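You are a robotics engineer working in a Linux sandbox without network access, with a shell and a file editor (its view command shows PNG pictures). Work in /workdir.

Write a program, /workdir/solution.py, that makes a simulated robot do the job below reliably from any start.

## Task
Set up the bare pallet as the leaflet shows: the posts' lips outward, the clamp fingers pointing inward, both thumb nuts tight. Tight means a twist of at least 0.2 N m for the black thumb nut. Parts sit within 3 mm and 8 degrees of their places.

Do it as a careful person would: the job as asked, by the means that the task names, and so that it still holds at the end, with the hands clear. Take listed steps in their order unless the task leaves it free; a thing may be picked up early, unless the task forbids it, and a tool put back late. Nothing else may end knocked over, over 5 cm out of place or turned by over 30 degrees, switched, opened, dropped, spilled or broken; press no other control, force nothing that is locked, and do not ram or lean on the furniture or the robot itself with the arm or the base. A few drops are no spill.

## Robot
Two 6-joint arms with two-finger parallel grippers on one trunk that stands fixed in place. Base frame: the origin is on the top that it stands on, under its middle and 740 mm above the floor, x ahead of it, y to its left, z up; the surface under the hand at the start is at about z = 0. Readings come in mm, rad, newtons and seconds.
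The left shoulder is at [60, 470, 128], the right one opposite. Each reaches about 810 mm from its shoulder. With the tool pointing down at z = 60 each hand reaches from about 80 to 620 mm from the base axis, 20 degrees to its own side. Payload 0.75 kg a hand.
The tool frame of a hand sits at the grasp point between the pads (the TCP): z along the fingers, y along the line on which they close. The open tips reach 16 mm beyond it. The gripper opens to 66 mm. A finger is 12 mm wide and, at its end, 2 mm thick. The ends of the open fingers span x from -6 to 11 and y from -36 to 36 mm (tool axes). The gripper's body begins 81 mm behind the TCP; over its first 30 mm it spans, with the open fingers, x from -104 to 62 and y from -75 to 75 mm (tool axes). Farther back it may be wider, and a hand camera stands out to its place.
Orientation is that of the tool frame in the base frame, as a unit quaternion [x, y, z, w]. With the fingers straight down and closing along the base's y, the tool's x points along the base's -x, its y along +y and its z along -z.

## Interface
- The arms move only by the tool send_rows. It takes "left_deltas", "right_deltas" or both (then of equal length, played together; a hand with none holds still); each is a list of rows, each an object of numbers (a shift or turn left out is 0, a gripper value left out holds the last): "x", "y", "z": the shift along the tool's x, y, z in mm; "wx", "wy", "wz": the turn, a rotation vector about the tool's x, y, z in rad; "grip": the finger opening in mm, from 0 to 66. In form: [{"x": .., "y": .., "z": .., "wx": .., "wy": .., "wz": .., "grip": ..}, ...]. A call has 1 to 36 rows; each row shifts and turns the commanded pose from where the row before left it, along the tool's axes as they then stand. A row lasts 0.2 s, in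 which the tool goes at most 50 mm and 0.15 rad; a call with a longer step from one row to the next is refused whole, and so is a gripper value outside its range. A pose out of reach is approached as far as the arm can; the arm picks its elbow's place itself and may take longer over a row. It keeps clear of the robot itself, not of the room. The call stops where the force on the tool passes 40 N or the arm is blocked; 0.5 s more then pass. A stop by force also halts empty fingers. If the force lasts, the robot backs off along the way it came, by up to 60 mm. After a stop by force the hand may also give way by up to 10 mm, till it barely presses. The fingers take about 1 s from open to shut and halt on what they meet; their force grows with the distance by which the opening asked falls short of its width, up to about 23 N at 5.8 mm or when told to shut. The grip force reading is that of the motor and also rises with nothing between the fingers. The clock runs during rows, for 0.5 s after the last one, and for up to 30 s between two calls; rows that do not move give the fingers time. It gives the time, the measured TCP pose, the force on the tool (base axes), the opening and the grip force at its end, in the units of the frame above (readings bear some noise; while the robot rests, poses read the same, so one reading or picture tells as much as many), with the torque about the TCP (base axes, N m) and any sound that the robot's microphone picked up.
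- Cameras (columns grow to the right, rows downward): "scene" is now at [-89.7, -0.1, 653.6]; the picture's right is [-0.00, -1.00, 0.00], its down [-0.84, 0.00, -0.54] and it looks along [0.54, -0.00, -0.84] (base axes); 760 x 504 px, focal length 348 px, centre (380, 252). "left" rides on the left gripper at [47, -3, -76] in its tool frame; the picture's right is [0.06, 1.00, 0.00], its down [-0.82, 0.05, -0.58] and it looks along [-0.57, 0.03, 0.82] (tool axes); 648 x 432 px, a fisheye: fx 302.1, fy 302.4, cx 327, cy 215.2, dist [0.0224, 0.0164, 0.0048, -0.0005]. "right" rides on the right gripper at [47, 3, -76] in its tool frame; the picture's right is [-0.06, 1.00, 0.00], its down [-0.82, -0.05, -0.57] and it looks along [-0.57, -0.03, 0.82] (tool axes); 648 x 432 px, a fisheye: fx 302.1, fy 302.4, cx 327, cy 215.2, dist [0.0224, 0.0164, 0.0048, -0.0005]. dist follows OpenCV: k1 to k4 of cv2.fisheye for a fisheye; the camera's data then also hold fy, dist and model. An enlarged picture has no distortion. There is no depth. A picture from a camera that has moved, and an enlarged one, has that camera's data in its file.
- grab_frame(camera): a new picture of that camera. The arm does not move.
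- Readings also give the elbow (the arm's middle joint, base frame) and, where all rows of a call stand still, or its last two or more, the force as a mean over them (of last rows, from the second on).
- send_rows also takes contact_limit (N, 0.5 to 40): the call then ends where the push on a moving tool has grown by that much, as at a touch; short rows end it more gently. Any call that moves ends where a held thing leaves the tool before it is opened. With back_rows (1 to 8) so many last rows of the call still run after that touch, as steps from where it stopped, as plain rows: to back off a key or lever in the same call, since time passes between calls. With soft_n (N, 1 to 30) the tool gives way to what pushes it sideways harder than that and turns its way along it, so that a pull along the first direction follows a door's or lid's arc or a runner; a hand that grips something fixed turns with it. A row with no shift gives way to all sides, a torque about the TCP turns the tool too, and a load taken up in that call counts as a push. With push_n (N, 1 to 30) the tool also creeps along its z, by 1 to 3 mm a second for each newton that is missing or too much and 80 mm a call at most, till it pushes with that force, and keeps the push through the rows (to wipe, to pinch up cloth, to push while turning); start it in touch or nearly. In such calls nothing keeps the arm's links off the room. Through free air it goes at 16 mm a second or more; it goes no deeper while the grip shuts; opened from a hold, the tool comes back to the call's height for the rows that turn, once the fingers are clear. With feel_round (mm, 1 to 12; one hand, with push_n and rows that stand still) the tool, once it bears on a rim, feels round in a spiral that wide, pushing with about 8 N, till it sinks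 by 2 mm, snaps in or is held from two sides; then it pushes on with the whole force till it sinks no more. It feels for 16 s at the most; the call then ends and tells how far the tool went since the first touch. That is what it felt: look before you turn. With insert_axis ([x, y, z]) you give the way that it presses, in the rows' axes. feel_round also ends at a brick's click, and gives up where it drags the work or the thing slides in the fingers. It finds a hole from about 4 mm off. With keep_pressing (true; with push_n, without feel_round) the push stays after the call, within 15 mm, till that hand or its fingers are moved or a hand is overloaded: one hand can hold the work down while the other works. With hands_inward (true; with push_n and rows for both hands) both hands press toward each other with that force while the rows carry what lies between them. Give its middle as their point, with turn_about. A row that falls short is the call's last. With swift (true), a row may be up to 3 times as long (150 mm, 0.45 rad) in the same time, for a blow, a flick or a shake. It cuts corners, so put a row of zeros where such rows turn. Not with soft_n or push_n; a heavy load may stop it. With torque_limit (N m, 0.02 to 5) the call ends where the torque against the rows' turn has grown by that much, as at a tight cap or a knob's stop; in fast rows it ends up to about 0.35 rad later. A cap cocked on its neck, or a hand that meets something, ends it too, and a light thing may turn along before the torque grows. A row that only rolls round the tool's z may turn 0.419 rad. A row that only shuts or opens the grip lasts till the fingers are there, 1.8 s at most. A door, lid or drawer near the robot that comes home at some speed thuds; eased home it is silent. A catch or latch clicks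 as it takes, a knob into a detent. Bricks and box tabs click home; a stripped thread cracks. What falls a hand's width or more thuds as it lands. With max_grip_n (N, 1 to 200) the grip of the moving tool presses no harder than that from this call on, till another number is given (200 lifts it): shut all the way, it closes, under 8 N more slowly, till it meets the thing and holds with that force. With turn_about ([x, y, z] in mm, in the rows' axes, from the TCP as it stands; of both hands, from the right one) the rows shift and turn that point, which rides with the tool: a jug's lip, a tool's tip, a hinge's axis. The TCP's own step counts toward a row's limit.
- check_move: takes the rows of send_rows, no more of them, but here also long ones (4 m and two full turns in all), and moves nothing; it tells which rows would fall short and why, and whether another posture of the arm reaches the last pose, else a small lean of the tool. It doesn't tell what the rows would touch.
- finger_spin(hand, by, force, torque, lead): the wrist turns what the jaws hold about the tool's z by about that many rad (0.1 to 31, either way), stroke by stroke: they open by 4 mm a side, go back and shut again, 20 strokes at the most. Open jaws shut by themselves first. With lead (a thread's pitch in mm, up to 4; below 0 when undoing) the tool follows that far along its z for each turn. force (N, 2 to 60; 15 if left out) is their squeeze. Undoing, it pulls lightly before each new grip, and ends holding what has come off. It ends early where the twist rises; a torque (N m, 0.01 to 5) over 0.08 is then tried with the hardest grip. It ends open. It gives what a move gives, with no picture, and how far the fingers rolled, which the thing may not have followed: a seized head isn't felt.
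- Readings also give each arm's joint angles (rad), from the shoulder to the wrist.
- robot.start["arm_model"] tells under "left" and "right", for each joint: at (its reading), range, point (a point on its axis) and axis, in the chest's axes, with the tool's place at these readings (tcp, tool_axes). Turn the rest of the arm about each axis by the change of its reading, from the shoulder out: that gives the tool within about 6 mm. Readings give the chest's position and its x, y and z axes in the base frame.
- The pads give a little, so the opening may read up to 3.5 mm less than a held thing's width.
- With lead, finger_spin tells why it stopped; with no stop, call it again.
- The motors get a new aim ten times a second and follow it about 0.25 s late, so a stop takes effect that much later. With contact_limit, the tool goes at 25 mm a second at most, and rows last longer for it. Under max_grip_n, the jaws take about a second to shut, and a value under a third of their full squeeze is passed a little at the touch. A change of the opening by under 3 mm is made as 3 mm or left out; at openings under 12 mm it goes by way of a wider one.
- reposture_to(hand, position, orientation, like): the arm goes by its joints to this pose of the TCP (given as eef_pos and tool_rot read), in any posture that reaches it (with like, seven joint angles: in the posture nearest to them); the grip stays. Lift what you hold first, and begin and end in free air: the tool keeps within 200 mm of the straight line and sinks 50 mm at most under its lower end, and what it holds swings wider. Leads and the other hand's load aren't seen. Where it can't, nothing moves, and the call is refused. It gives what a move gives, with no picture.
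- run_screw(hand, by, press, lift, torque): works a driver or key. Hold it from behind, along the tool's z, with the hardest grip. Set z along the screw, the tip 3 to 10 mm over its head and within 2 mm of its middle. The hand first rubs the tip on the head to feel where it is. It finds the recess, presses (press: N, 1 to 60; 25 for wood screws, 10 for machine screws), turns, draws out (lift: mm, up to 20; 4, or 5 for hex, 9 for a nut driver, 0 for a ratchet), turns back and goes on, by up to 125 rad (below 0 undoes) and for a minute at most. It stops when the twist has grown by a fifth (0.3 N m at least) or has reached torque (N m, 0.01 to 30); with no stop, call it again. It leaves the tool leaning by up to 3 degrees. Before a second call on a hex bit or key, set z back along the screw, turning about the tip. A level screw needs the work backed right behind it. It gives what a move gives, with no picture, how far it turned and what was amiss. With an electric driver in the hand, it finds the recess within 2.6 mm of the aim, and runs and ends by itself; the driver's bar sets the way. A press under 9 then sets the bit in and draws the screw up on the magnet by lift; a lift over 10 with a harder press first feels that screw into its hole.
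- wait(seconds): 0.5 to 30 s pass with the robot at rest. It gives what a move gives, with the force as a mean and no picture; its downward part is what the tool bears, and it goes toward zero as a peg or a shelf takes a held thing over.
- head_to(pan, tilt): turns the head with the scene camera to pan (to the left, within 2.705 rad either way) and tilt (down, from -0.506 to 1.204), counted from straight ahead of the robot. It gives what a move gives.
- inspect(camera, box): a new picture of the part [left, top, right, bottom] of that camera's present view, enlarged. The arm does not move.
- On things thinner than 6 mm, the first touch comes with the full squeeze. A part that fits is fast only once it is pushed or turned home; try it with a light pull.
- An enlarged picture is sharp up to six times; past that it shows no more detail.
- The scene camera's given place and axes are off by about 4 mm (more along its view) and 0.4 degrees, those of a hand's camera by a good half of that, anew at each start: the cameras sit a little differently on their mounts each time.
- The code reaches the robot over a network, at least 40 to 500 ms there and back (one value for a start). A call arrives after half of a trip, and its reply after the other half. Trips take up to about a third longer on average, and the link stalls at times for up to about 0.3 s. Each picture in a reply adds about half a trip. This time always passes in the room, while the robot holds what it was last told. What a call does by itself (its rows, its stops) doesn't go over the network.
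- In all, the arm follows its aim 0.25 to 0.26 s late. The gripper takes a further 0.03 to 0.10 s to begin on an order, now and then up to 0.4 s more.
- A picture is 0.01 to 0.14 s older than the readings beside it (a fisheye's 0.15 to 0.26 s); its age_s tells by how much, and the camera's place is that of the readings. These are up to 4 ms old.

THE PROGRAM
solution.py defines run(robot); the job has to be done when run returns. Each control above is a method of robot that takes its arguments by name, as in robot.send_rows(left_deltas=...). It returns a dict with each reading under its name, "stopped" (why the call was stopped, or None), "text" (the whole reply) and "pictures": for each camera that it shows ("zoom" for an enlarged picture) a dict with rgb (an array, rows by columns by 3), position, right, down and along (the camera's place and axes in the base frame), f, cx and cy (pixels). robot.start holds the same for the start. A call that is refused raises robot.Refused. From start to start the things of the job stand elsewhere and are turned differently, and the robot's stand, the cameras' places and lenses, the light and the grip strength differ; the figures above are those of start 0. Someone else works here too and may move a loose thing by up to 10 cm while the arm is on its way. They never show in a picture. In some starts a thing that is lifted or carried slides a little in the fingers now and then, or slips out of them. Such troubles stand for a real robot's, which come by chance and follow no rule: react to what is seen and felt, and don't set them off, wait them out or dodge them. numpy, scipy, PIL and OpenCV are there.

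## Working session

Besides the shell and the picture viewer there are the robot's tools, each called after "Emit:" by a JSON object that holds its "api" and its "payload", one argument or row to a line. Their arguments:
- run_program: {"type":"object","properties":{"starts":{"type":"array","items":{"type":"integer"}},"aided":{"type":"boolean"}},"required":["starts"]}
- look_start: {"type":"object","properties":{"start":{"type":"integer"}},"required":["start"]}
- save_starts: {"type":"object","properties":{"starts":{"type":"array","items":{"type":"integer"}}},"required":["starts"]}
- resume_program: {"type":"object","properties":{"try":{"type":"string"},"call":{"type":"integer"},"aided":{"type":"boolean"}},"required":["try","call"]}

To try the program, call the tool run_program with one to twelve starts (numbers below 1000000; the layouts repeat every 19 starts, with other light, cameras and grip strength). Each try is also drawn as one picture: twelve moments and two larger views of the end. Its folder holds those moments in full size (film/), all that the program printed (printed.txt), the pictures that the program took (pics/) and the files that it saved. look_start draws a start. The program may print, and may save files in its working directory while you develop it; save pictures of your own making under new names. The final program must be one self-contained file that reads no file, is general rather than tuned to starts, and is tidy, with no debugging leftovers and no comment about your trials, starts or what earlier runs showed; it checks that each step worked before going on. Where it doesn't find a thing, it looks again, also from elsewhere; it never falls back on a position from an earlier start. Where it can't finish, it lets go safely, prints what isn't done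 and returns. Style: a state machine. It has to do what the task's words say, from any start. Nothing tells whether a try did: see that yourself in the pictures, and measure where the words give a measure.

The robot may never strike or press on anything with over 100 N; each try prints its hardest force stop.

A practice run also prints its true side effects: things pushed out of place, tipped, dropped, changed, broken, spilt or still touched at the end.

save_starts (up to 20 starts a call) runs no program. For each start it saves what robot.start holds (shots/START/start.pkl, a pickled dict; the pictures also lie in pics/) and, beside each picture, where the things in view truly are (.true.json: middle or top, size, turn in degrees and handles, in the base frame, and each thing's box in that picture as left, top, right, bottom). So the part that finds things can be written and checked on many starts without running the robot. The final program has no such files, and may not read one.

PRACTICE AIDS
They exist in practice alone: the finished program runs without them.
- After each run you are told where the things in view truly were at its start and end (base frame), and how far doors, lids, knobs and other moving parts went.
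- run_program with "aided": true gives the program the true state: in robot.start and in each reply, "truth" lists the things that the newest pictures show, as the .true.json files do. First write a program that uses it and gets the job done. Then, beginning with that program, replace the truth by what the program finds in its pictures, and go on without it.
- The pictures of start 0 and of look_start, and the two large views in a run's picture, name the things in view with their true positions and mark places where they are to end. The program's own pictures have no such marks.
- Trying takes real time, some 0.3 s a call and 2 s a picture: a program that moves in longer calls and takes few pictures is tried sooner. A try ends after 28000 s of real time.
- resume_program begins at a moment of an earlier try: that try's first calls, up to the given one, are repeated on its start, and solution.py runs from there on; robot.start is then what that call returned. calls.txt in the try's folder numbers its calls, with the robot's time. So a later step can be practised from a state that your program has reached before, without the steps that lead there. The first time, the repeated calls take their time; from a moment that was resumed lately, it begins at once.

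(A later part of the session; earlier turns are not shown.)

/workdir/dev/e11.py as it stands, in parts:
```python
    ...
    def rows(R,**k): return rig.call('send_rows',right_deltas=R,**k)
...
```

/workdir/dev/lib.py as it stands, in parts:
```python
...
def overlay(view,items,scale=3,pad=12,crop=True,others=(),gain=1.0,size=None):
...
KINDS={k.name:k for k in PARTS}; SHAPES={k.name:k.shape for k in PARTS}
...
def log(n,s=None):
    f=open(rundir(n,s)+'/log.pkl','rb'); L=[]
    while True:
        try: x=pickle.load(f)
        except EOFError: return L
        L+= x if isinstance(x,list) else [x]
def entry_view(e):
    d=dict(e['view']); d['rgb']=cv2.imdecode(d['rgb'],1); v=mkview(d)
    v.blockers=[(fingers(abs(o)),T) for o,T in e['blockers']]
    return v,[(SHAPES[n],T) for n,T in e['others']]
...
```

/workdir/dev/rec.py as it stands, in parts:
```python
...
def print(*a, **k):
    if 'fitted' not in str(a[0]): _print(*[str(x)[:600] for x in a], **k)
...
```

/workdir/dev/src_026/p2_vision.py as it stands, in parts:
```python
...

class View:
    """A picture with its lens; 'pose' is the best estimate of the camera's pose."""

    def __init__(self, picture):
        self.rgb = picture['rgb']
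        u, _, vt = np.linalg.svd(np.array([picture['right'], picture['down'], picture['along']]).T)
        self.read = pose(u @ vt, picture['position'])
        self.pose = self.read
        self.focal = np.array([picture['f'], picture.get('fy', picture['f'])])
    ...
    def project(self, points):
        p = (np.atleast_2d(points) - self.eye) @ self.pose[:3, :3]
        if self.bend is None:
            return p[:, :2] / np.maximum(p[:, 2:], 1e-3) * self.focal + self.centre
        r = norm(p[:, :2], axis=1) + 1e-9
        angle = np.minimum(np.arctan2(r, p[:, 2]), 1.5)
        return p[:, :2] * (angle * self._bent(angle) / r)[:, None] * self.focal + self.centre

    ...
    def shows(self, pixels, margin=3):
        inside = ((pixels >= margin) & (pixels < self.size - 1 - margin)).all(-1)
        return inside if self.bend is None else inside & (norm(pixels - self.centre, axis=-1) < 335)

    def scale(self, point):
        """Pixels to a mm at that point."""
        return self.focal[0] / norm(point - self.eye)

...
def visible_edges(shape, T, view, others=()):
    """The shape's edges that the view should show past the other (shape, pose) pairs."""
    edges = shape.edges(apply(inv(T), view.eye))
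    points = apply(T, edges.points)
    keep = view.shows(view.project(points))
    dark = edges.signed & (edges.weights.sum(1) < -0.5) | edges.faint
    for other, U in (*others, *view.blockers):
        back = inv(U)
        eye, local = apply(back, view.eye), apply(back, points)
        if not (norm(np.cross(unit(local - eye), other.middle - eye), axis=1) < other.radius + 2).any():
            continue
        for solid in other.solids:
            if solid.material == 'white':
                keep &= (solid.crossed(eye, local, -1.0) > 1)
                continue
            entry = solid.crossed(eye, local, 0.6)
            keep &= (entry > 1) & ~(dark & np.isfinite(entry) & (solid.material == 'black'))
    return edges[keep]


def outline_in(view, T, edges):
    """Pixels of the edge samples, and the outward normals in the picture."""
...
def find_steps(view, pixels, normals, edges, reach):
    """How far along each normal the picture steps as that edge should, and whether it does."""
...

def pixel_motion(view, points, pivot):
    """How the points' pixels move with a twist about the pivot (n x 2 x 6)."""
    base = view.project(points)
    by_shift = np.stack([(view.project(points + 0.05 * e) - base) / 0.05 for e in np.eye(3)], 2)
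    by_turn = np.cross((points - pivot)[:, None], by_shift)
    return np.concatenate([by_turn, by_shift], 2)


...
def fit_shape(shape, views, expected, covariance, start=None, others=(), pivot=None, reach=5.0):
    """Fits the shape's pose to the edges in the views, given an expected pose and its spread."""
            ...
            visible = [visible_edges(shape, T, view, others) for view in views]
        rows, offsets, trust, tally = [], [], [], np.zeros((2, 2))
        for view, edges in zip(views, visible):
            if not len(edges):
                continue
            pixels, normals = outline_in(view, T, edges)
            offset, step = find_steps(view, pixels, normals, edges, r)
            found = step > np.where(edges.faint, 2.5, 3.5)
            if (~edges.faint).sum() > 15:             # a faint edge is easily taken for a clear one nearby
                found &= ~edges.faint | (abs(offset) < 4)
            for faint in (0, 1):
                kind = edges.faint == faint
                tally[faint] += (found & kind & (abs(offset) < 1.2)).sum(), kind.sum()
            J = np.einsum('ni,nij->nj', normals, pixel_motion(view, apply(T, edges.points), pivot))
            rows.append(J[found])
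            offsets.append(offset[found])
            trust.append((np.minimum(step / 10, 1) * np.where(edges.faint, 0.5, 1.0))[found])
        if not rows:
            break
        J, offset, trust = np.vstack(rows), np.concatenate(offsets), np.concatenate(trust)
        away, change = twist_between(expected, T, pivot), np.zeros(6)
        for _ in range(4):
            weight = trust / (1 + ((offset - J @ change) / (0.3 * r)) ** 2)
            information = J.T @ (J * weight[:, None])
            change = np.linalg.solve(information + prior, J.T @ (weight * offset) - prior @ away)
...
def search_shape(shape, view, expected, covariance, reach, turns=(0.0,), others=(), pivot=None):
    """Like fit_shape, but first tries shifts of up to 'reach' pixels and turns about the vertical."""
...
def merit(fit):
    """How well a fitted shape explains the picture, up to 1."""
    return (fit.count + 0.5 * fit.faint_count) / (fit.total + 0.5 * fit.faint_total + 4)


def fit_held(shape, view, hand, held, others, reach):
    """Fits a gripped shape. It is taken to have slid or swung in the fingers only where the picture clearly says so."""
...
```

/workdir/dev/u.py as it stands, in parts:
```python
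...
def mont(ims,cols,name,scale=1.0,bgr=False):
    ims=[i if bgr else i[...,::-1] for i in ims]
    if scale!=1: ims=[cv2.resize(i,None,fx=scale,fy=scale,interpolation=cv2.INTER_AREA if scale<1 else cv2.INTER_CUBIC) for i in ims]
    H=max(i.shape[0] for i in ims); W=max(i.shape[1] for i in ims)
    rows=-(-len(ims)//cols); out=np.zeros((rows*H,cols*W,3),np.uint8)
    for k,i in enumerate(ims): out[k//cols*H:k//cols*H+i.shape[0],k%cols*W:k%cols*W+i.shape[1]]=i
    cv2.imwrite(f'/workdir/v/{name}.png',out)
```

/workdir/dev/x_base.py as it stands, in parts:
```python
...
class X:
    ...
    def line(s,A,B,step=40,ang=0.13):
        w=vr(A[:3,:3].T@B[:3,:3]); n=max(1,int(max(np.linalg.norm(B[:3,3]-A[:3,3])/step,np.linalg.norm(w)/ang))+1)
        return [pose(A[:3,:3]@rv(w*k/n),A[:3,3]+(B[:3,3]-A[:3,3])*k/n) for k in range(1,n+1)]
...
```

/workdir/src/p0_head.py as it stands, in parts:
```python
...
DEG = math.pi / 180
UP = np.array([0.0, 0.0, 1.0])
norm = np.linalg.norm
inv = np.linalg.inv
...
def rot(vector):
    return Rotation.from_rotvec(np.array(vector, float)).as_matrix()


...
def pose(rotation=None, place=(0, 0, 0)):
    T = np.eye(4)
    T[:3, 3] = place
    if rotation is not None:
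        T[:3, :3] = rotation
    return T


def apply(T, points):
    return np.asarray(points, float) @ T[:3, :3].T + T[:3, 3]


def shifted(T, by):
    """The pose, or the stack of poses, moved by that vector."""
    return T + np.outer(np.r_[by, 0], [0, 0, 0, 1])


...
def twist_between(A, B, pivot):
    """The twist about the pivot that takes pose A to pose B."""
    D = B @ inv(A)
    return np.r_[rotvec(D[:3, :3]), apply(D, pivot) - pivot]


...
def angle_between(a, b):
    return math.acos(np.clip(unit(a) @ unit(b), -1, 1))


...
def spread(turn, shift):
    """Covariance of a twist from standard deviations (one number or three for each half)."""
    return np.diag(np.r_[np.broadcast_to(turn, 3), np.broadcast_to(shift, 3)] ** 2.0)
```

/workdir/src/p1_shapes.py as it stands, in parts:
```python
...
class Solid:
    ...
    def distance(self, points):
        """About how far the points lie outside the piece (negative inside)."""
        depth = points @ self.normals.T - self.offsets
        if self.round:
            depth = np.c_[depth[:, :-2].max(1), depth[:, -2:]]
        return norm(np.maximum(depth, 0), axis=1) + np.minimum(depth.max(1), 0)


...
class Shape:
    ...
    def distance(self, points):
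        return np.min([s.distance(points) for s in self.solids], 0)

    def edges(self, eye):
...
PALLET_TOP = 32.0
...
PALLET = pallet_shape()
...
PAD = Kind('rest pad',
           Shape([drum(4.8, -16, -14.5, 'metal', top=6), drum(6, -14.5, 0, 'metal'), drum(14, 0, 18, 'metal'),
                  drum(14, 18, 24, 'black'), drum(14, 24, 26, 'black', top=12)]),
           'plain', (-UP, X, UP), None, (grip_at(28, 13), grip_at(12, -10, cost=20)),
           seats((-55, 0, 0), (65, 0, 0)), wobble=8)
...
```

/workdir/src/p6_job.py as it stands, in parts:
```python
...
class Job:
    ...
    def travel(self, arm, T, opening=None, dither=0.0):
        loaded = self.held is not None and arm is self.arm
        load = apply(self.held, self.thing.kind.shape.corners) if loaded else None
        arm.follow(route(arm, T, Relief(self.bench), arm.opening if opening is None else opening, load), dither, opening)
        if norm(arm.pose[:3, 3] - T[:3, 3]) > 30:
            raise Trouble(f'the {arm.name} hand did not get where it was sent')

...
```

View /workdir/v/a.png

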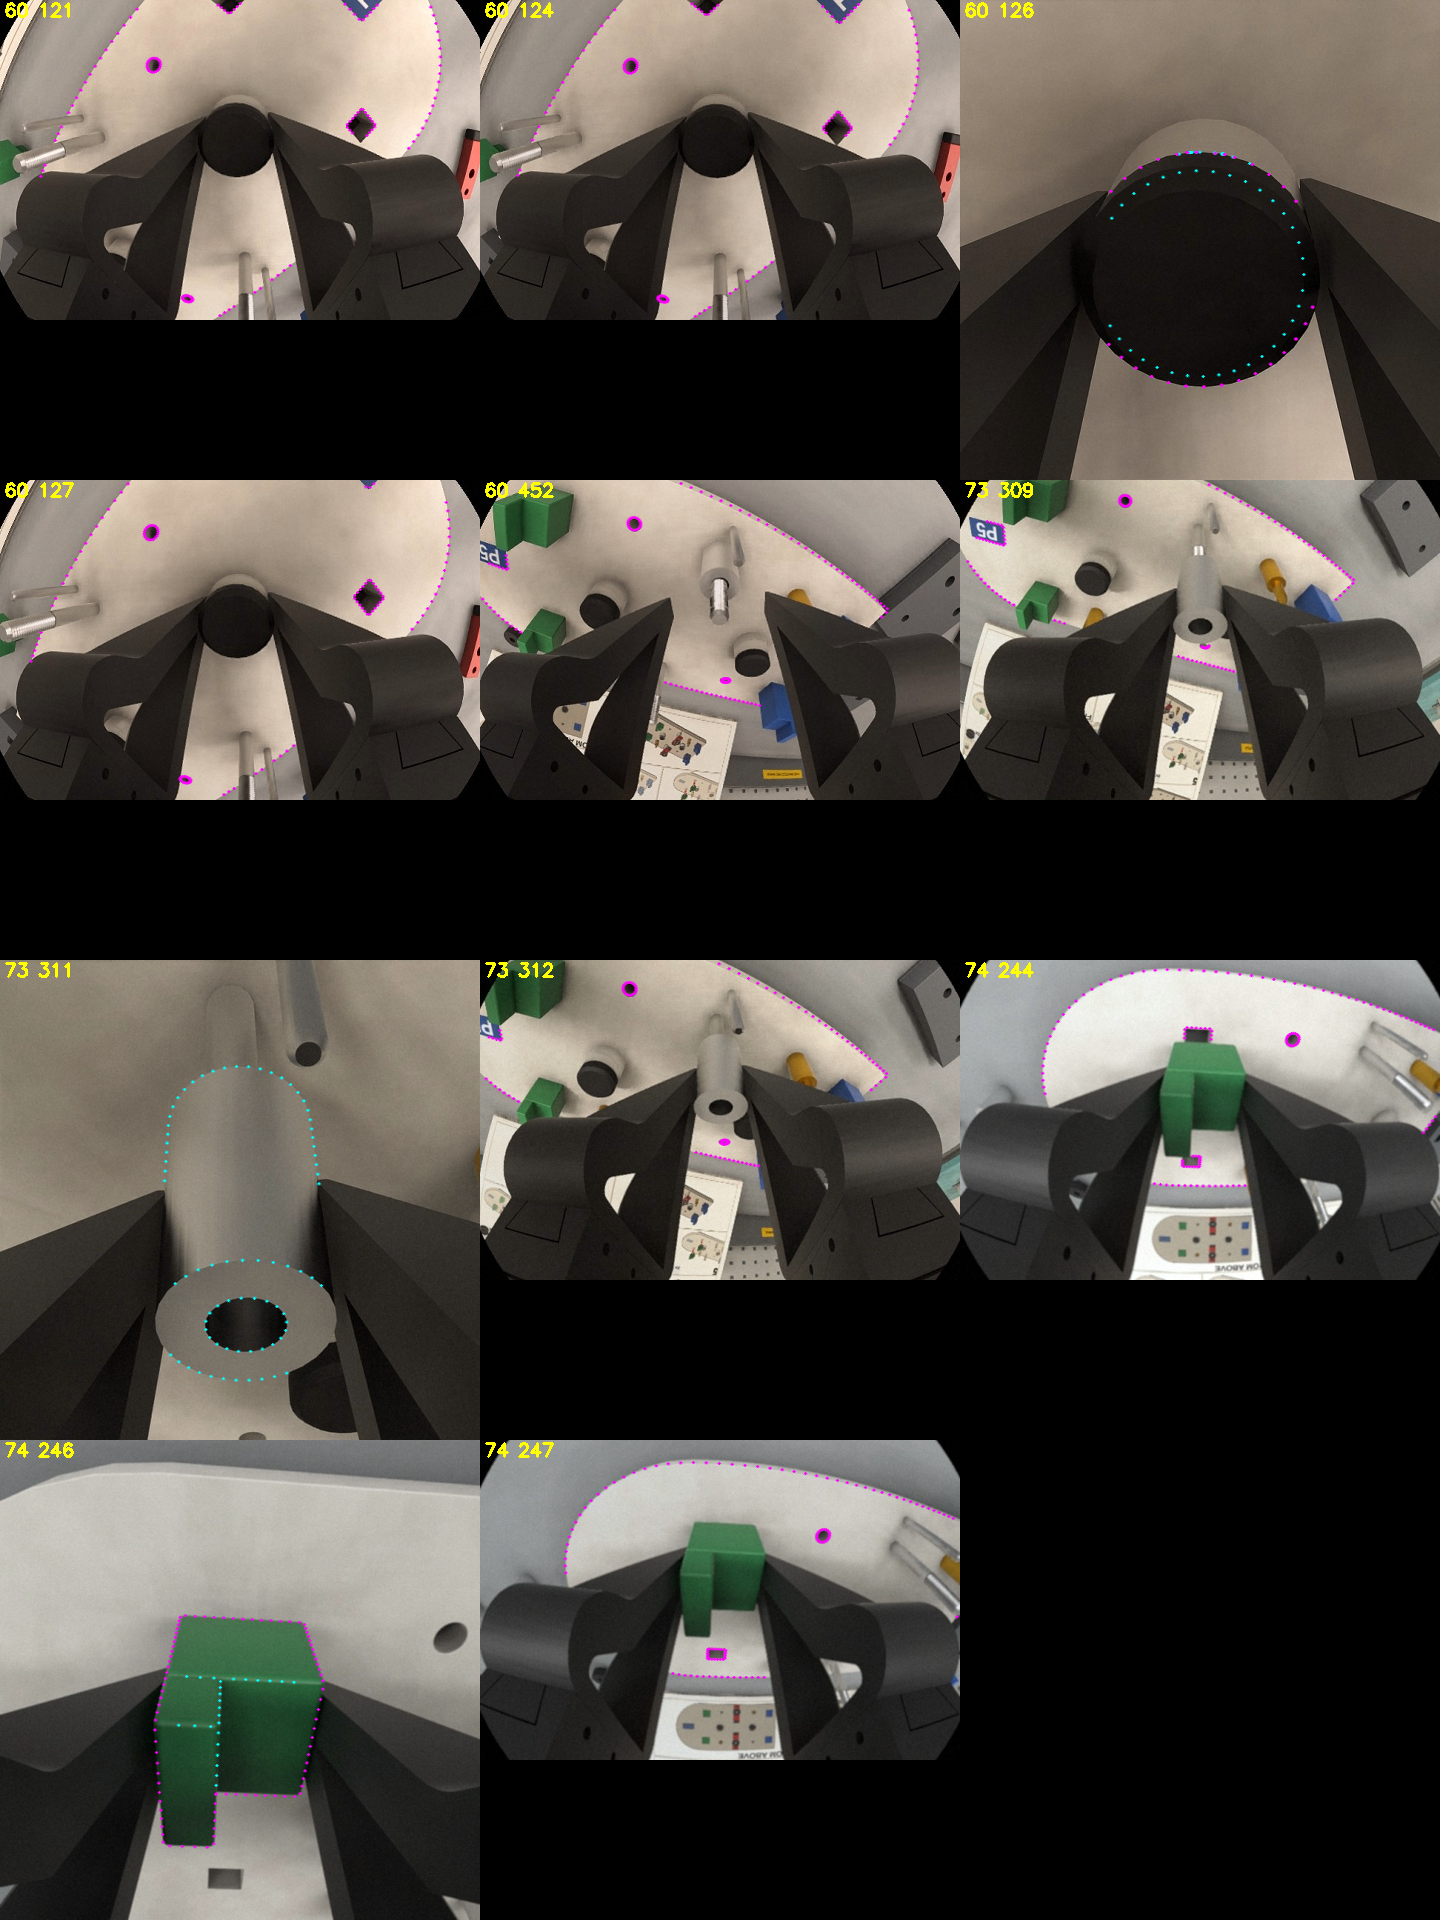

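```bash
cd /workdir; python3 - <<'EOF'
f='src/p6_job.py'; s=open(f).read()
a='''        load = apply(self.held, self.thing.kind.shape.corners) if loaded else None
'''
b='''        load, opening = (apply(self.held, self.thing.kind.shape.corners), None) if loaded else (None, opening)
'''
assert a in s; open(f,'w').write(s.replace(a,b))
EOF
grep -E "^(9[0-9]|1[01][0-9]|12[0-7]) " runs/027_start60/trace.txt | cut -c1-150; cd dev; cat > i7.py <<'EOF'
from lib import *
for s,ns in ((60,(446,452)),(73,(309,312)),(74,(244,247))):
    L=log(27,s)
    for e in L:
        if e['n'] in ns and e['tag']=='pallet':
            v,o=entry_view(e)
            for reach in (5,8,12):
                f=fit_shape(PALLET,[v],e['T'],spread(0.3*DEG,2.),None,o,v.eye+v.pose[:3,2]*90,reach)
                print(s,e['n'],reach,'%d/%d %.2f'%(f.count,f.total,f.share),twist_between(f.pose,e['T'],v.eye+v.pose[:3,2]*90)*[57.3,57.3,57.3,1,1,1])
EOF
python3 i7.py
```

```text
90 188 pallet True [ 0.1 -0.3  0.  -0.   0.   0. ]
90 188 align [ 1.   0.4  1.   0.1 -0.2  0.1] 1.1 0.2 [-0.7  6.   0.4  1.3 -4.4 -2.4]
90 188 == INSERT right rest pad
92 192 sight 0.69 [-0.3  0.1 -0.2  0.1 -0.2  0.1]
92 192 insert 6 [-0.3  1.1 15.6  0.5 -0.2  0.2] [-0.6, 0.0, 8.5] None
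93 192 pallet True [-0.   0.  -0.1  0.   0.   0. ]
95 199 sight 0.69 [-0.2 -0.  -0.2  0.2 -0.3  0.1]
95 199 insert 8 [-2.3  4.1  8.4  0.5  0.1  0.2] [-0.7, -2.7, -2.9] d): it sank and bears again, or is held fr
96 199 pallet True [-0.1 -0.  -0.2 -0.   0.  -0. ]
97 206 == ALIGN right rest pad
98 206 pallet True [ 0.1 -0.   0.1 -0.  -0.  -0. ]
100 209 sight 0.69 [ 0.3 -0.   0.   0.3  0.2  0.2]
101 209 pallet True [-0.1  0.2  0.1  0.   0.  -0. ]
101 209 align [-1.1 -0.8 -0.6  0.1 -0.3 -0.1] 1.3 0.3 [ -1.5   4.3 -10.2  -1.2   4.9  -3.8]
103 214 sight 0.68 [ 0.  -0.1  0.   0.2  0.   0.1]
104 214 pallet True [-0.1  0.2  0.1  0.   0.   0. ]
104 214 align [ 0.7  0.5  0.8  0.2 -0.3 -0.1] 0.9 0.4 [-1.   4.3 -7.5  0.   4.6 -4. ]
104 214 == INSERT right rest pad
106 218 sight 0.71 [-0.4  0.  -0.1  0.  -0.2 -0. ]
106 218 insert 6 [-0.7  1.5 15.6  0.5 -0.4  0.1] [0.0, 0.7, 8.1] None
107 218 pallet True [-0.  -0.  -0.2  0.   0.   0. ]
109 225 sight 0.57 [-0.6 -0.1  0.1  0.  -0.3  0. ]
109 225 insert 8 [-3.6  5.3  8.6  0.7  0.2  0.5] [-0.4, -3.5, -1.7] d): it sank and bears again, or is held fr
110 225 pallet True [ 0.  0. -0. -0.  0. -0.]
111 232 == ALIGN right rest pad
112 232 pallet True [-0.  -0.1  0.1 -0.   0.  -0. ]
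114 235 sight 0.55 [ 0.1  0.1 -0.1 -0.   0.1 -0. ]
115 235 pallet True [ 0.2  0.1 -0.   0.   0.  -0. ]
115 235 align [-0.9  0.6  1.   0.4  0.1  0.1] 1.2 0.4 [-0.3  5.7 -5.6 -4.6  6.4  0.5]
117 240 sight 0.59 [ 0.   0.  -0.1 -0.   0.  -0. ]
118 240 pallet True [ 0.1  0.3  0.1  0.  -0.  -0. ]
118 240 align [-0.9  0.4  0.4 -0.1  0.1 -0.1] 1.0 0.1 [-1.8  3.7 -1.  -5.8  1.2 -2.4]
118 240 == INSERT right rest pad
120 245 sight 0.61 [ 0.  -0.1 -0.   0.   0.  -0. ]
120 245 insert 6 [-0.9  1.1 15.2  0.3 -0.3  0.1] [0.4, 2.7, 7.4] None
121 245 pallet True [ 0.  -0.1 -0.1 -0.   0.  -0. ]
123 263 sight 0.58 [-0.7 -0.1  0.1  0.1 -0.4 -0. ]
123 263 insert 8 [-2.2 -0.8 14.7  0.2  0.1  0.8] [-1.3, -2.2, 9.5] None
124 263 pallet True [-0.  0.  0.  0.  0.  0.]
126 274 sight 0.60 [ 0.  -0.1  0.   0.   0.  -0. ]
126 274 insert 11 [-4.5  6.3  8.4  0.8 -0.5  0.4] [0.3, -2.4, -2.2] d): it sank and bears again, or is held fr
127 274 pallet True [-0.  -0.  -0.1 -0.   0.   0. ]
127 274 TROUBLE the rest pad does not go home
127 274 == RECOVER right rest pad
60 446 5 100/132 0.76 [-0.09  0.16 -0.09  0.14  0.7   0.42]
60 446 8 100/132 0.76 [-0.1   0.16 -0.09  0.13  0.76  0.43]
60 446 12 100/132 0.76 [-0.1   0.16 -0.09  0.14  0.72  0.42]
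60 452 5 75/114 0.66 [-0.1   0.19 -0.17  0.7   0.96  0.36]
60 452 8 77/114 0.68 [-0.09  0.25 -0.05  1.01  0.9   0.44]
60 452 12 80/114 0.70 [-0.07  0.26 -0.02  1.09  0.84  0.39]
73 309 5 82/111 0.74 [-0.12  0.16 -0.12  0.2   0.74  0.32]
73 309 8 82/111 0.74 [-0.13  0.16 -0.12  0.18  0.73  0.34]
73 309 12 82/111 0.74 [-0.12  0.16 -0.12  0.19  0.72  0.34]
73 312 5 60/101 0.59 [-0.18  0.23 -0.19  0.87  1.29  0.38]
73 312 8 67/101 0.66 [-0.14  0.26  0.25  1.82  1.82  0.01]
73 312 12 71/101 0.70 [-0.12  0.25  0.3   1.9   1.84 -0.05]
74 244 5 113/127 0.89 [-0.02 -0.01 -0.04 -0.06  0.07 -0.02]
74 244 8 111/126 0.88 [ 0.01 -0.02 -0.06 -0.1   0.04 -0.04]
74 244 12 111/126 0.88 [ 0.02  0.   -0.04 -0.05  0.   -0.02]
74 247 5 94/110 0.85 [-0.07 -0.04  0.07 -0.42  0.11  0.38]
74 247 8 76/116 0.66 [-0.02  0.1   0.08  1.49  0.13 -0.43]
74 247 12 78/116 0.67 [-0.02  0.12  0.08  1.51  0.14 -0.36]
```

```bash
cd /workdir/dev; cat > i8.py <<'EOF'
from lib import *
ims=[]
for s,ns in ((60,(452,)),(73,(309,312)),(74,(247,))):
    L=log(27,s)
    for e in L:
        if e['n'] in ns and e['tag']=='pallet':
            v,o=entry_view(e); T=e['T']
            E=visible_edges(PALLET,T,v,o); px,nr=outline_in(v,T,E); off,st=find_steps(v,px,nr,E,5)
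            im=cv2.resize(v.rgb[:300],None,fx=1.5,fy=1.5,interpolation=cv2.INTER_CUBIC)
            for p,n,d,k in zip(px,nr,off,st):
                q=(p+.5)*1.5-.5; c=(0,0,255) if k<3.5 else (0,200,0) if abs(d)<1.2 else (255,0,0)
                cv2.circle(im,(int(q[0]*16),int(q[1]*16)),20,c,-1,cv2.LINE_AA,4)
                if k>3.5: r=q+n*d*8; cv2.line(im,tuple(q.astype(int)),tuple(r.astype(int)),c,1,cv2.LINE_AA)
            print(s,e['n'],apply(inv(T),v.eye)); ims.append(im)
mont(ims,2,'a')
L=log(27,60); ims=[]
for e in L:
    if e['tag']=='sight' and 66<e['n']<110:
        v,o=entry_view(e); im=overlay(v,[(SHAPES[e['shape']],e['T'])],others=o,crop=False,size=380); cv2.putText(im,e['line'][:22],(4,16),0,.6,(255,255,0),2); ims.append(im); print(e['line'])
mont(ims[:15],5,'b')
EOF
python3 i8.py
```

```text
60 452 [  30.63 -110.48  129.48]
73 309 [  32.56 -113.66  154.63]
73 312 [  32.48 -112.98  126.56]
74 247 [ 120.29 -101.52  109.83]
74 155 sight 0.89 [ 0.5 -0.6 -0.5  0.  -1.5 -0.3]
76 161 sight 0.72 [ 0.6  0.   0.1 -0.1 -1.  -0.1]
79 166 sight 0.68 [-1.1 -0.6  0.   0.1 -3.4  0.1]
81 173 sight 0.70 [-0.3 -0.1 -0.1  0.3 -1.   0.1]
86 183 sight 0.65 [-0.2 -0.1 -0.1  0.2 -0.5  0.1]
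89 188 sight 0.65 [-0.1 -0.   0.1  0.1  0.   0.1]
92 192 sight 0.69 [-0.3  0.1 -0.2  0.1 -0.2  0.1]
95 199 sight 0.69 [-0.2 -0.  -0.2  0.2 -0.3  0.1]
100 209 sight 0.69 [ 0.3 -0.   0.   0.3  0.2  0.2]
103 214 sight 0.68 [ 0.  -0.1  0.   0.2  0.   0.1]
106 218 sight 0.71 [-0.4  0.  -0.1  0.  -0.2 -0. ]
109 225 sight 0.57 [-0.6 -0.1  0.1  0.  -0.3  0. ]
```

View /workdir/v/a.png

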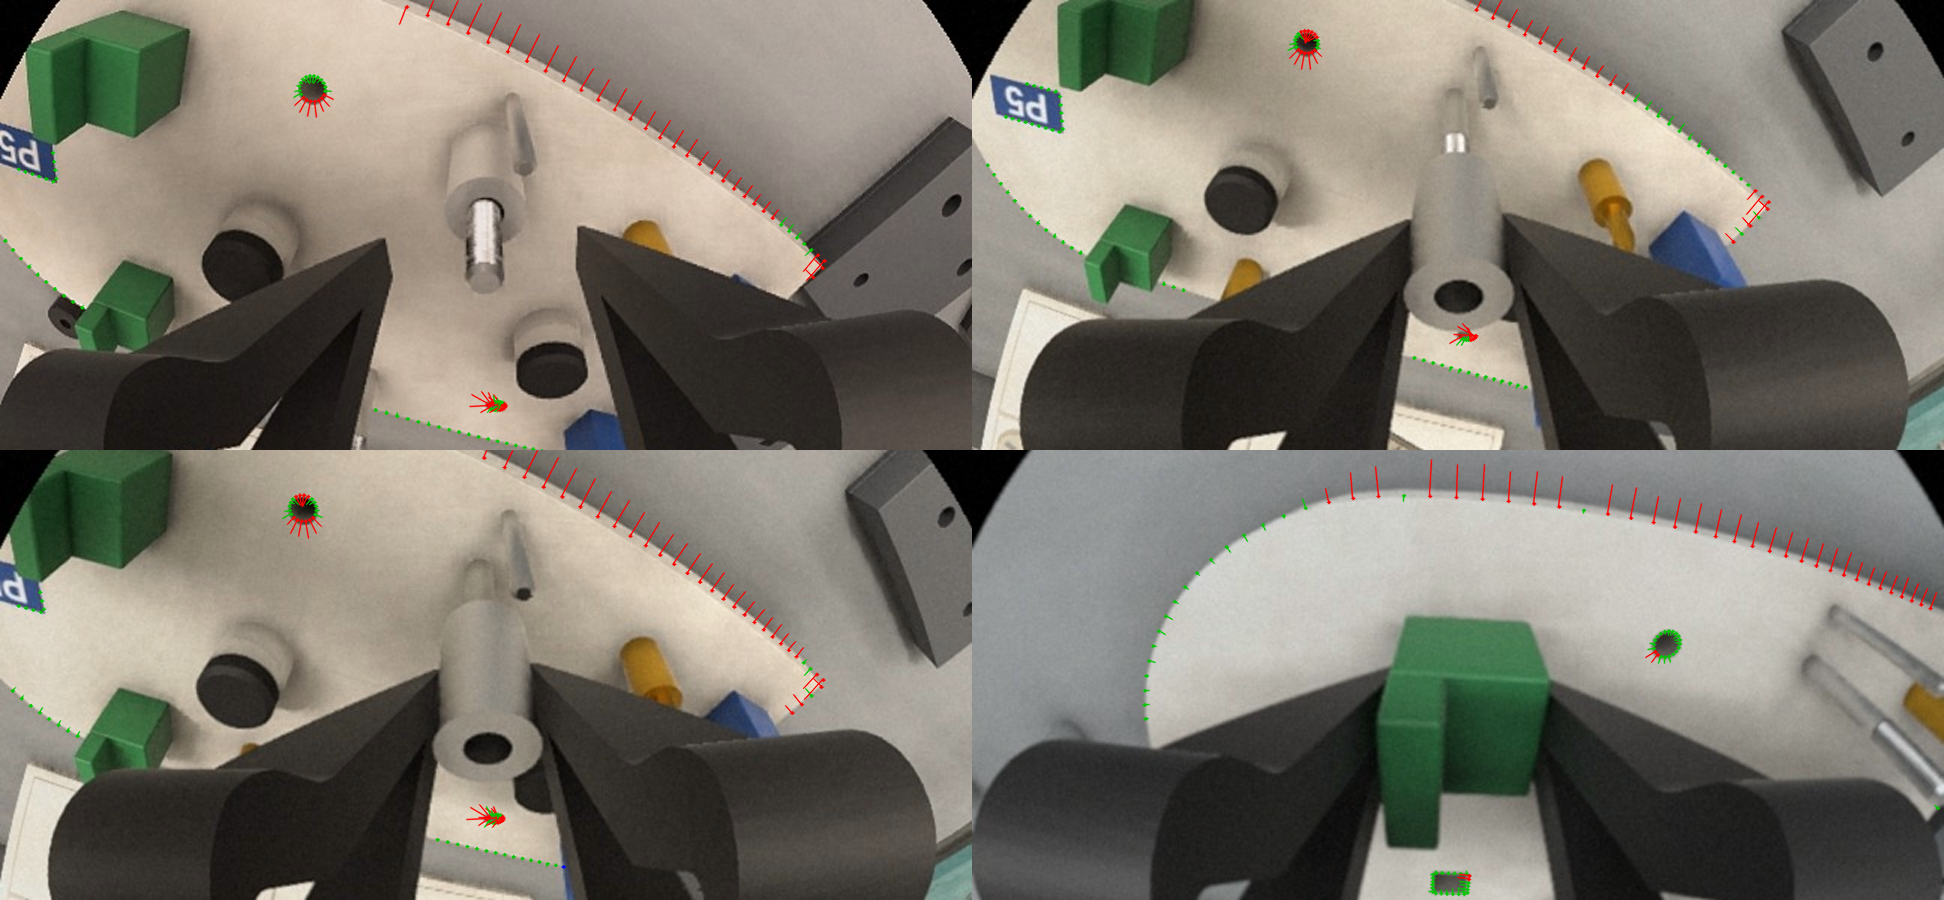

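View /workdir/v/b.png

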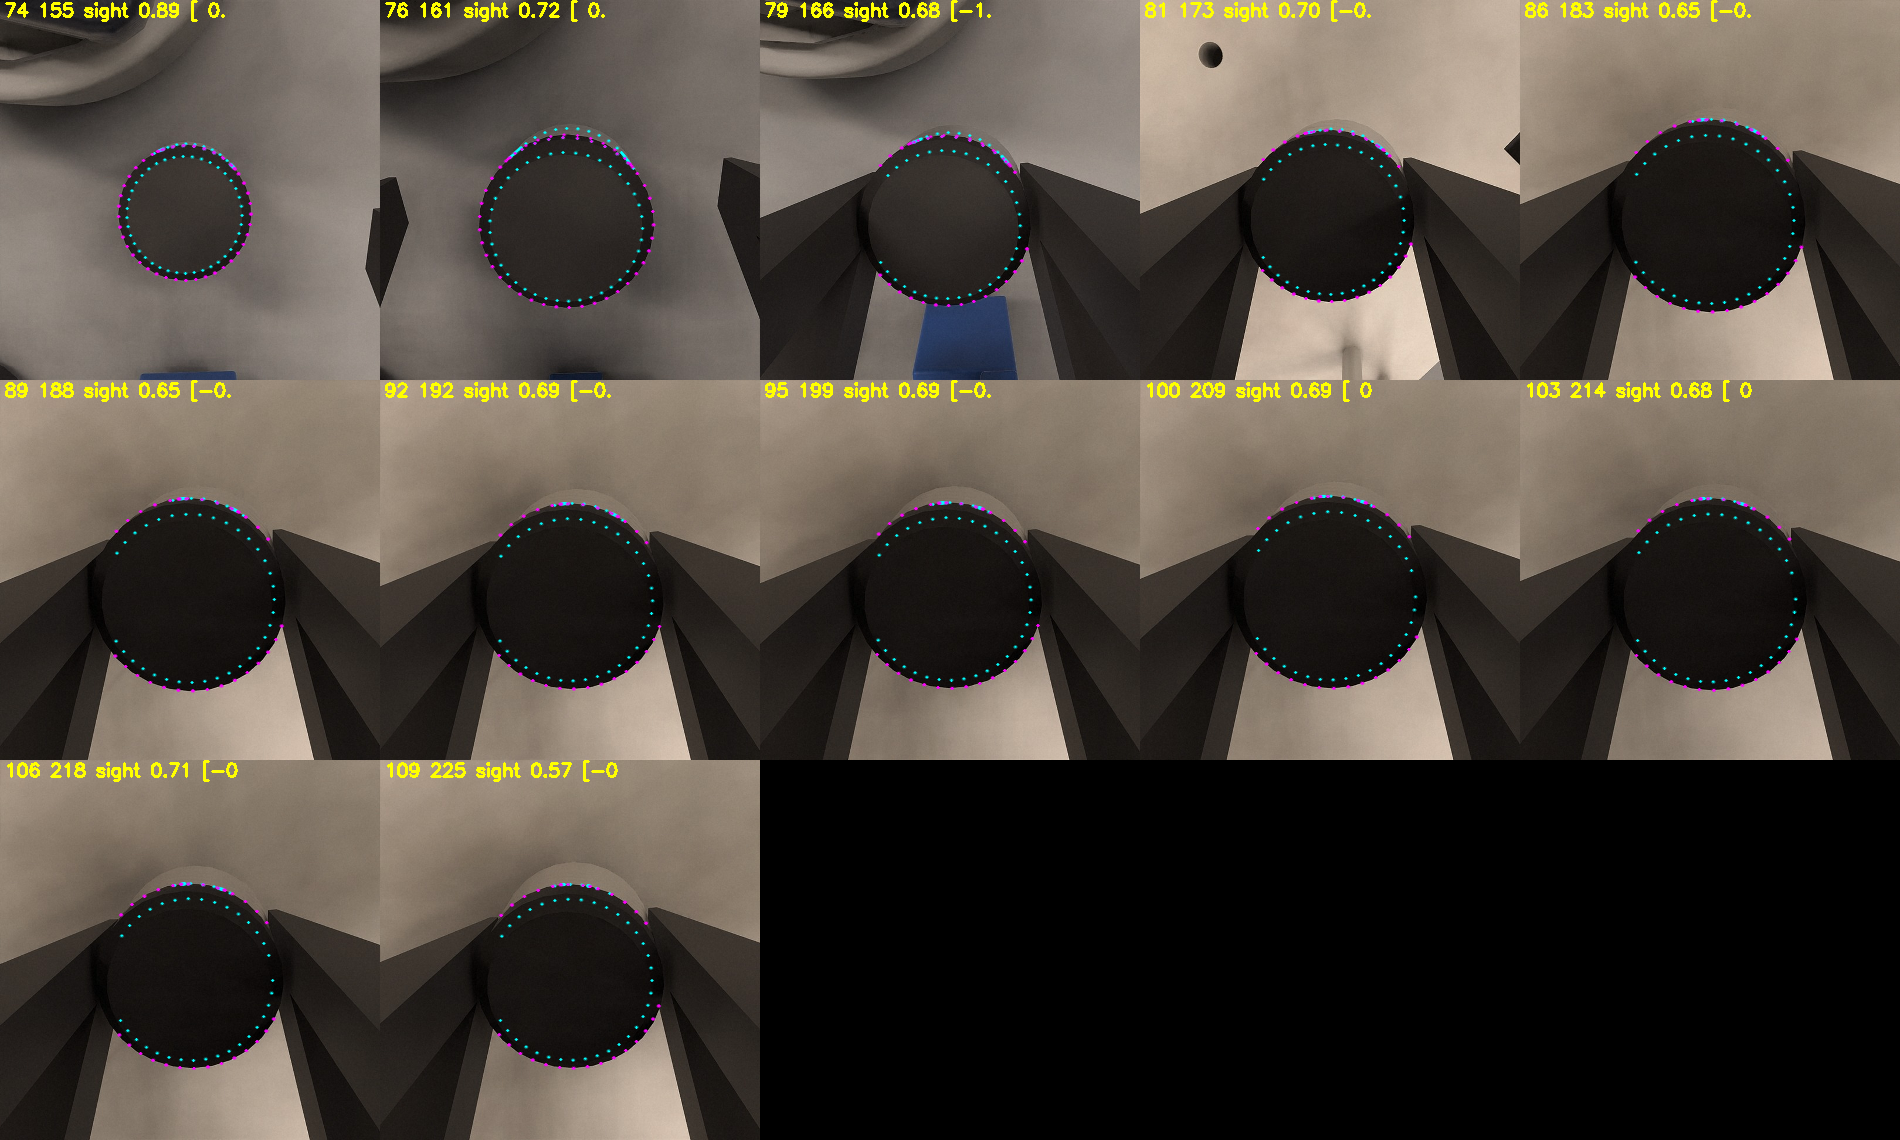

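```bash
cd /workdir; cp -r src dev/src_027; cd src; python3 - <<'EOF'
def sub(f,a,b,n=1):
    s=open(f).read(); assert s.count(a)>=1,(f,a); open(f,'w').write(s.replace(a,b,n))
sub('p2_vision.py','''    keep = view.shows(view.project(points))
''','''    keep = view.shows(view.project(points))
    if shape is PALLET:           # where its side shows as a narrow band, the upper and lower edge get mixed up
        pixels, normals = outline_in(view, T, edges)
        band = ((view.project(points - UP * PALLET_TOP) - pixels) * normals).sum(1)
        keep &= (abs(band - 7) > 6) | (PALLET.solids[0].distance(edges.points - UP) < -0.5)
''')
sub('p2_vision.py','''def pixel_motion(''','''def lies_on(spots, others, normals, spacing):
    """Which spots in a picture lie on the line through the others, which are about 'spacing' apart."""
    gaps = spots[:, None] - others
    return ((abs((gaps * normals).sum(2)) < 2.5) & (norm(gaps, axis=2) < spacing + 2)).any(1)


def pixel_motion(''')
sub('p2_vision.py','''            if (~edges.faint).sum() > 15:             # a faint edge is easily taken for a clear one nearby
                found &= ~edges.faint | (abs(offset) < 4)
            for faint in (0, 1):
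                kind = edges.faint == faint
                tally[faint] += (found & kind & (abs(offset) < 1.2)).sum(), kind.sum()
''','''            for faint in (0, 1):
                kind = edges.faint == faint
                tally[faint] += (found & kind & (abs(offset) < 1.2)).sum(), kind.sum()
            spots, clear = pixels + offset[:, None] * normals, found & ~edges.faint
            mixed_up = lies_on(spots, spots[clear], normals[clear], 1.5 * view.scale(apply(T, shape.middle)))
            found &= ~edges.faint | ~mixed_up & (abs(offset) < FAINT_REACH if clear.sum() > 12 else True)
''')
sub('p2_vision.py','''class View:''','''FAINT_REACH = 4  #DBG
class View:''')
EOF
cd ../dev; cat > i9.py <<'EOF'
import lib,sys,types
from lib import *
old={}
for f in sorted(glob.glob('/workdir/dev/src_027/p[0-2]*.py')): exec(compile(open(f).read(),f,'exec'),old)
R=[]
for d in sorted(glob.glob('/workdir/runs/027_start*')):
    s=int(d.split('start')[1]); L=log(27,s); rows=[]
    for e in [e for e in L if e['tag']=='pallet'][::2]:
        v,o=entry_view(e); piv=v.eye+v.pose[:3,2]*90; r=[]
        for F,P in ((old['fit_shape'],old['PALLET']),(fit_shape,PALLET)):
            f=F(P,[v],e['T'],spread(0.3*DEG,1.5),None,o,piv,8); t=twist_between(f.pose,e['T'],piv); r+=[f.share,f.count,norm(t[3:5]),abs(t[5])]
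        rows.append(r+[e['n']])
    r=np.array(rows); print(s,len(r),'old share p5 %.2f min %.2f med %.2f'%(np.percentile(r[:,0],5),r[:,0].min(),np.median(r[:,0])),'new %.2f %.2f %.2f'%(np.percentile(r[:,4],5),r[:,4].min(),np.median(r[:,4])),'mincount',r[:,1].min(),r[:,5].min(),'shift p95 old %.2f new %.2f'%(np.percentile(r[:,2],95),np.percentile(r[:,6],95)),'worst',r[r[:,4].argsort()[:3],8])
EOF
time python3 i9.py
```

```text
60 55 old share p5 0.81 min 0.65 med 0.99 new 0.97 0.95 1.00 mincount 49.0 49.0 shift p95 old 0.28 new 0.96 worst [417. 127. 110.]
61 50 old share p5 0.98 min 0.98 med 1.00 new 0.98 0.98 1.00 mincount 49.0 22.0 shift p95 old 0.20 new 0.20 worst [659. 434. 650.]
70 61 old share p5 0.96 min 0.73 med 1.00 new 0.97 0.95 1.00 mincount 45.0 45.0 shift p95 old 0.44 new 0.33 worst [225. 563. 349.]
71 51 old share p5 0.94 min 0.68 med 1.00 new 0.96 0.94 1.00 mincount 34.0 24.0 shift p95 old 0.54 new 0.26 worst [524. 531. 504.]
73 51 old share p5 0.91 min 0.69 med 1.00 new 0.95 0.94 1.00 mincount 45.0 28.0 shift p95 old 0.39 new 1.01 worst [404. 634. 536.]
74 49 old share p5 0.91 min 0.87 med 1.00 new 0.96 0.94 1.00 mincount 30.0 30.0 shift p95 old 0.21 new 0.29 worst [636. 615. 658.]
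real	0m19.475s
user	0m19.160s
sys	0m0.315s
```

```bash
cd /workdir/dev; cat > j1.py <<'EOF'
import lib,sys,types
from lib import *
old={}
for f in sorted(glob.glob('/workdir/dev/src_027/p[0-2]*.py')): exec(compile(open(f).read(),f,'exec'),old)
import collections
S=collections.defaultdict(list); A=collections.defaultdict(list)
kinds=sys.argv[2].split(',') if len(sys.argv)>2 else None
for d in sorted(glob.glob('/workdir/runs/%s_start*'%sys.argv[1])):
    n=int(os.path.basename(d)[:3]); s=int(d.split('start')[1]); L=log(n,s); state=None; held=None
    for i,e in enumerate(L):
        w=e['line'].split()
        if e['tag']=='==':
            state=w[3]
            if state in('GRIP','APPROACH'): held=None
        if e['tag']=='place': goal=np.array(e['line'].split('[')[1].split(']')[0].split(),float)
        if e['tag']=='sight' and (not kinds or e['shape'].split()[-1] in kinds):
            sh=SHAPES[e['shape']]; k=KINDS[e['shape']]
            if state=='APPROACH' and e['guess'][2,2]>.99:
                v,o=entry_view(e); T=e['T']; G=pose(rot(np.cross(T[:3,2],UP))@T[:3,:3],T[:3,3]); G=shifted(G,apply(T,sh.middle)-apply(G,sh.middle)); r=[]
                for F in (old['fit_shape'],fit_shape):
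                    f=F(sh,[v],G,spread([1*DEG,1*DEG,2*DEG],[3,3,1.5]),None,o,None,8); r+=[angle_between(f.pose[:3,2],UP)/DEG,merit(f)]
                A[k.name].append(r)
            if state in('GRIP','CARRY','ALIGN','INSERT'):
                v,o=entry_view(e); H=v.blockers[0][1]
                if held is None: held=[inv(H)@e['guess']]*2
                fits=[F(sh,v,H,h,o,9*v.scale(H[:3,3])) for F,h in zip((old['fit_held'],fit_held),held)]
                held=[inv(H)@f.pose if merit(f)>.38 else h for f,h in zip(fits,held)]; last=[H@h for h in held]
        if e['tag']=='==' and state=='RELEASE' and held is not None:
            r=[]
            for T in last: off=apply(T,k.foot)-goal-k.foot; r+=[norm(off[:2]),angle_between(T[:3,2],UP)/DEG,off[2]]
            S[k.name].append(r)
            if max(r[0],r[3])>2.2: print(n,s,e['n'],k.name,np.array(r))
for k,r in A.items(): r=np.array(r); print('approach',k,len(r),'tilt old %.2f/%.2f new %.2f/%.2f'%(r[:,0].mean(),r[:,0].max(),r[:,2].mean(),r[:,2].max()),'merit %.2f %.2f min %.2f %.2f'%(r[:,1].mean(),r[:,3].mean(),r[:,1].min(),r[:,3].min()))
for k,r in S.items(): r=np.array(r); print('seated',k,len(r),'aside old %.2f/%.2f new %.2f/%.2f'%(r[:,0].mean(),r[:,0].max(),r[:,3].mean(),r[:,3].max()),'tilt old %.2f/%.2f new %.2f/%.2f'%(r[:,1].mean(),r[:,1].max(),r[:,4].mean(),r[:,4].max()),'z sd %.2f %.2f'%(r[:,2].std(),r[:,5].std()))
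EOF
time python3 j1.py '02[57]'
```

```text
Still running in the background as job /tmp/bash_jobs.1000/2b0877ee7fed (pid 7127).
```

```bash
J=/tmp/bash_jobs.1000/2b0877ee7fed; ls $J; cat $J/rc 2>/dev/null; cat $J/stdout; tail -5 $J/stderr; ps aux | grep j1.py | head -3
```

```text
pid
rc
stderr
stdout
waiter
0
approach rest pad 51 tilt old 0.21/1.81 new 0.16/0.75 merit 0.79 0.79 min 0.69 0.70
approach locating pin 51 tilt old 0.49/1.88 new 0.50/1.80 merit 0.71 0.71 min 0.59 0.60
approach tall post 59 tilt old 0.28/0.95 new 0.29/0.95 merit 0.85 0.85 min 0.61 0.59
approach short post 88 tilt old 0.38/1.37 new 0.39/1.43 merit 0.78 0.78 min 0.53 0.54
approach spacer sleeve 64 tilt old 0.11/0.34 new 0.11/0.34 merit 0.86 0.86 min 0.67 0.67
approach clamp finger 79 tilt old 0.76/1.85 new 0.74/1.77 merit 0.85 0.85 min 0.00 0.00
approach thumb nut 52 tilt old 0.55/1.20 new 0.56/1.23 merit 0.62 0.63 min 0.52 0.52
seated rest pad 24 aside old 0.42/1.00 new 0.42/1.00 tilt old 0.33/1.53 new 0.34/1.53 z sd 0.19 0.19
seated locating pin 24 aside old 0.35/0.65 new 0.36/0.66 tilt old 0.60/2.67 new 0.60/2.66 z sd 0.94 0.24
seated tall post 24 aside old 1.06/1.70 new 1.07/1.70 tilt old 0.26/0.77 new 0.27/0.64 z sd 0.27 0.28
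seated short post 24 aside old 0.91/1.91 new 0.88/1.91 tilt old 0.68/2.08 new 0.75/2.15 z sd 0.45 0.46
seated spacer sleeve 24 aside old 0.85/1.75 new 0.85/1.75 tilt old 0.28/2.16 new 0.28/2.16 z sd 0.28 0.28
seated clamp finger 24 aside old 0.88/1.58 new 0.88/1.58 tilt old 0.67/1.75 new 0.65/1.74 z sd 0.35 0.32
seated thumb nut 24 aside old 0.43/0.89 new 0.43/0.89 tilt old 0.45/1.96 new 0.45/1.96 z sd 0.42 0.40

real	11m27.402s
user	12m36.842s
sys	0m2.874s
agent     7158  0.0  0.0   4320  2632 ?        S    22:19   0:00 grep j1.py
```

```bash
cd /workdir/dev; cat > j2.py <<'EOF'
import lib
from lib import *
L=log(27,60); held=None; ims=[]
for e in L:
    if e['tag']=='sight' and 73<e['n']<127:
        v,o=entry_view(e); sh=PAD.shape; H=v.blockers[0][1]
        if e['n']<78:
            G=pose(None,e['guess'][:3,3]) if e['n']==74 else T
            f=search_shape(sh,v,G,spread([1*DEG,1*DEG,2*DEG],[5,5,1.5]),30,(0,),o); f=fit_shape(sh,[v],G,spread([1*DEG,1*DEG,2*DEG],[5,5,1.5]),f.pose,o,None,8); T=f.pose; held=inv(H)@T
        else:
            f=fit_held(sh,v,H,held,o,9*v.scale(H[:3,3])); held=inv(H)@f.pose
        print(e['n'],'%.2f'%merit(f),'tilt',f.pose[:2,2]/DEG,'foot',apply(f.pose,PAD.foot),'was',apply(e['T'],PAD.foot))
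        im=overlay(v,[(sh,f.pose)],others=o,crop=False,size=380); ims.append(im)
mont(ims[:10],5,'b')
EOF
python3 j2.py; cd ../runs; grep -B12 -A12 "not between" 027_start61/trace.txt | cut -c1-150; grep "plan clamp" 027_start61/trace.txt
```

```text
74 0.89 tilt [-0.12  0.06] foot [59.54 43.06 -0.66] was [60.41 43.14 -0.57]
76 0.86 tilt [-0.08  0.19] foot [59.78 43.03 -0.45] was [61.29 43.14 -0.51]
79 0.74 tilt [ 0.59 -0.64] foot [59.63 41.93 46.91] was [62.97 41.87 46.79]
81 0.77 tilt [-0.98  4.44] foot [286.14 -21.82 107.74] was [284.68 -18.32 107.46]
86 0.76 tilt [-2.28  5.74] foot [286.53 -23.11  39.91] was [285.06 -19.22  39.53]
89 0.76 tilt [-2.43  6.29] foot [288.55 -21.93  38.64] was [287.15 -18.03  38.16]
92 0.81 tilt [-3.68  6.76] foot [288.01 -21.88  32.19] was [285.82 -17.5   31.59]
95 0.83 tilt [-4.24  7.56] foot [286.51 -19.39  25.18] was [283.76 -14.48  24.42]
100 0.77 tilt [-3.81  6.82] foot [287.43 -23.33  36.97] was [285.26 -19.05  36.4 ]
103 0.75 tilt [-3.64  6.75] foot [289.22 -22.46  38.55] was [287.11 -18.21  37.98]
106 0.76 tilt [-5.42  7.94] foot [288.69 -22.26  32.49] was [285.52 -17.12  31.56]
109 0.82 tilt [-6.61  9.32] foot [286.68 -19.42  26.31] was [282.45 -13.23  24.64]
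114 0.79 tilt [-6.48  9.24] foot [289.15 -23.94  39.83] was [285.02 -18.01  38.34]
117 0.75 tilt [-6.55  9.7 ] foot [289.33 -24.45  39.04] was [285.21 -18.53  37.58]
120 0.78 tilt [-6.67  9.48] foot [289.29 -23.59  32.71] was [285.3  -17.58  31.16]
123 0.81 tilt [-8.14 11.07] foot [288.93 -26.53  33.17] was [283.83 -19.48  30.68]
126 0.80 tilt [-8.54 10.72] foot [286.72 -19.49  26.96] was [281.71 -12.24  24.38]
476 1123 sight 0.94 [-0.4 -0.6 -0.4 -0.4  0.  -0. ]
478 1130 sight 0.82 [ 0.3  0.1 -0.3 -0.2 -0.3 -0.3]
478 1130 off [-0.   0.2  1.1]
478 1130 == GRIP right clamp finger
479 1133 grip 20.9 32.8
482 1138 == SURVEY right clamp finger
489 1144 survey True [390.8  47.7] -89.47 missing []
489 1144 == PLAN right clamp finger
489 1144 plan clamp finger [ 624.2 -153.8   -0.1] up 1.00 right cost 18.5 tilt 25 11 ((4, 0, 10),) 0.0
489 1144 == APPROACH right clamp finger
492 1163 sight 0.86 [-0.5  0.1  0.6  0.1 -1.1  0.2]
494 1169 sight 0.00 [ 0.  0.  0.  0. -0. -0.]
494 1169 TROUBLE the clamp finger is not between the fingers
494 1169 == RECOVER right clamp finger
496 1175 == SURVEY right clamp finger
504 1184 survey True [390.8  47.7] -89.47 missing []
504 1184 == PLAN right clamp finger
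504 1184 == SHOVE right clamp finger
504 1184 shove clamp finger [ 688.7 -104.9    5.9] right 64.3 [636.1 -84.3  21. ] [ 0.4  0.6 -0.7] [ 39.  -22.5   0. ]
509 1214 == SURVEY right clamp finger
516 1220 survey True [390.8  47.7] -89.47 missing []
516 1220 == PLAN right clamp finger
516 1220 plan clamp finger [ 690.2 -114.2   -0.1] up 1.00 right cost 48.1 tilt 45 11 ((-18, 0, 10), (28, 0, 10)) 0.0
516 1220 == APPROACH right clamp finger
519 1238 sight 0.85 [-0.8 -0.9  0.4  0.  -0.1  0.1]
442 1036 plan clamp finger [ 334.9 -393.9   -0.2] up 1.00 right cost 4.7 tilt 20 11 ((4, 0, 10),) 0.0
474 1106 plan clamp finger [ 625.8 -152.    -0.1] up 1.00 right cost 38.0 tilt 25 11 ((4, 0, 10),) 0.6108652381980153
489 1144 plan clamp finger [ 624.2 -153.8   -0.1] up 1.00 right cost 18.5 tilt 25 11 ((4, 0, 10),) 0.0
516 1220 plan clamp finger [ 690.2 -114.2   -0.1] up 1.00 right cost 48.1 tilt 45 11 ((-18, 0, 10), (28, 0, 10)) 0.0
541 1290 plan clamp finger [126.6 -77.5   0. ] up 1.00 left cost 2.1 tilt 10 11 ((4, 0, 10),) 0.0
```

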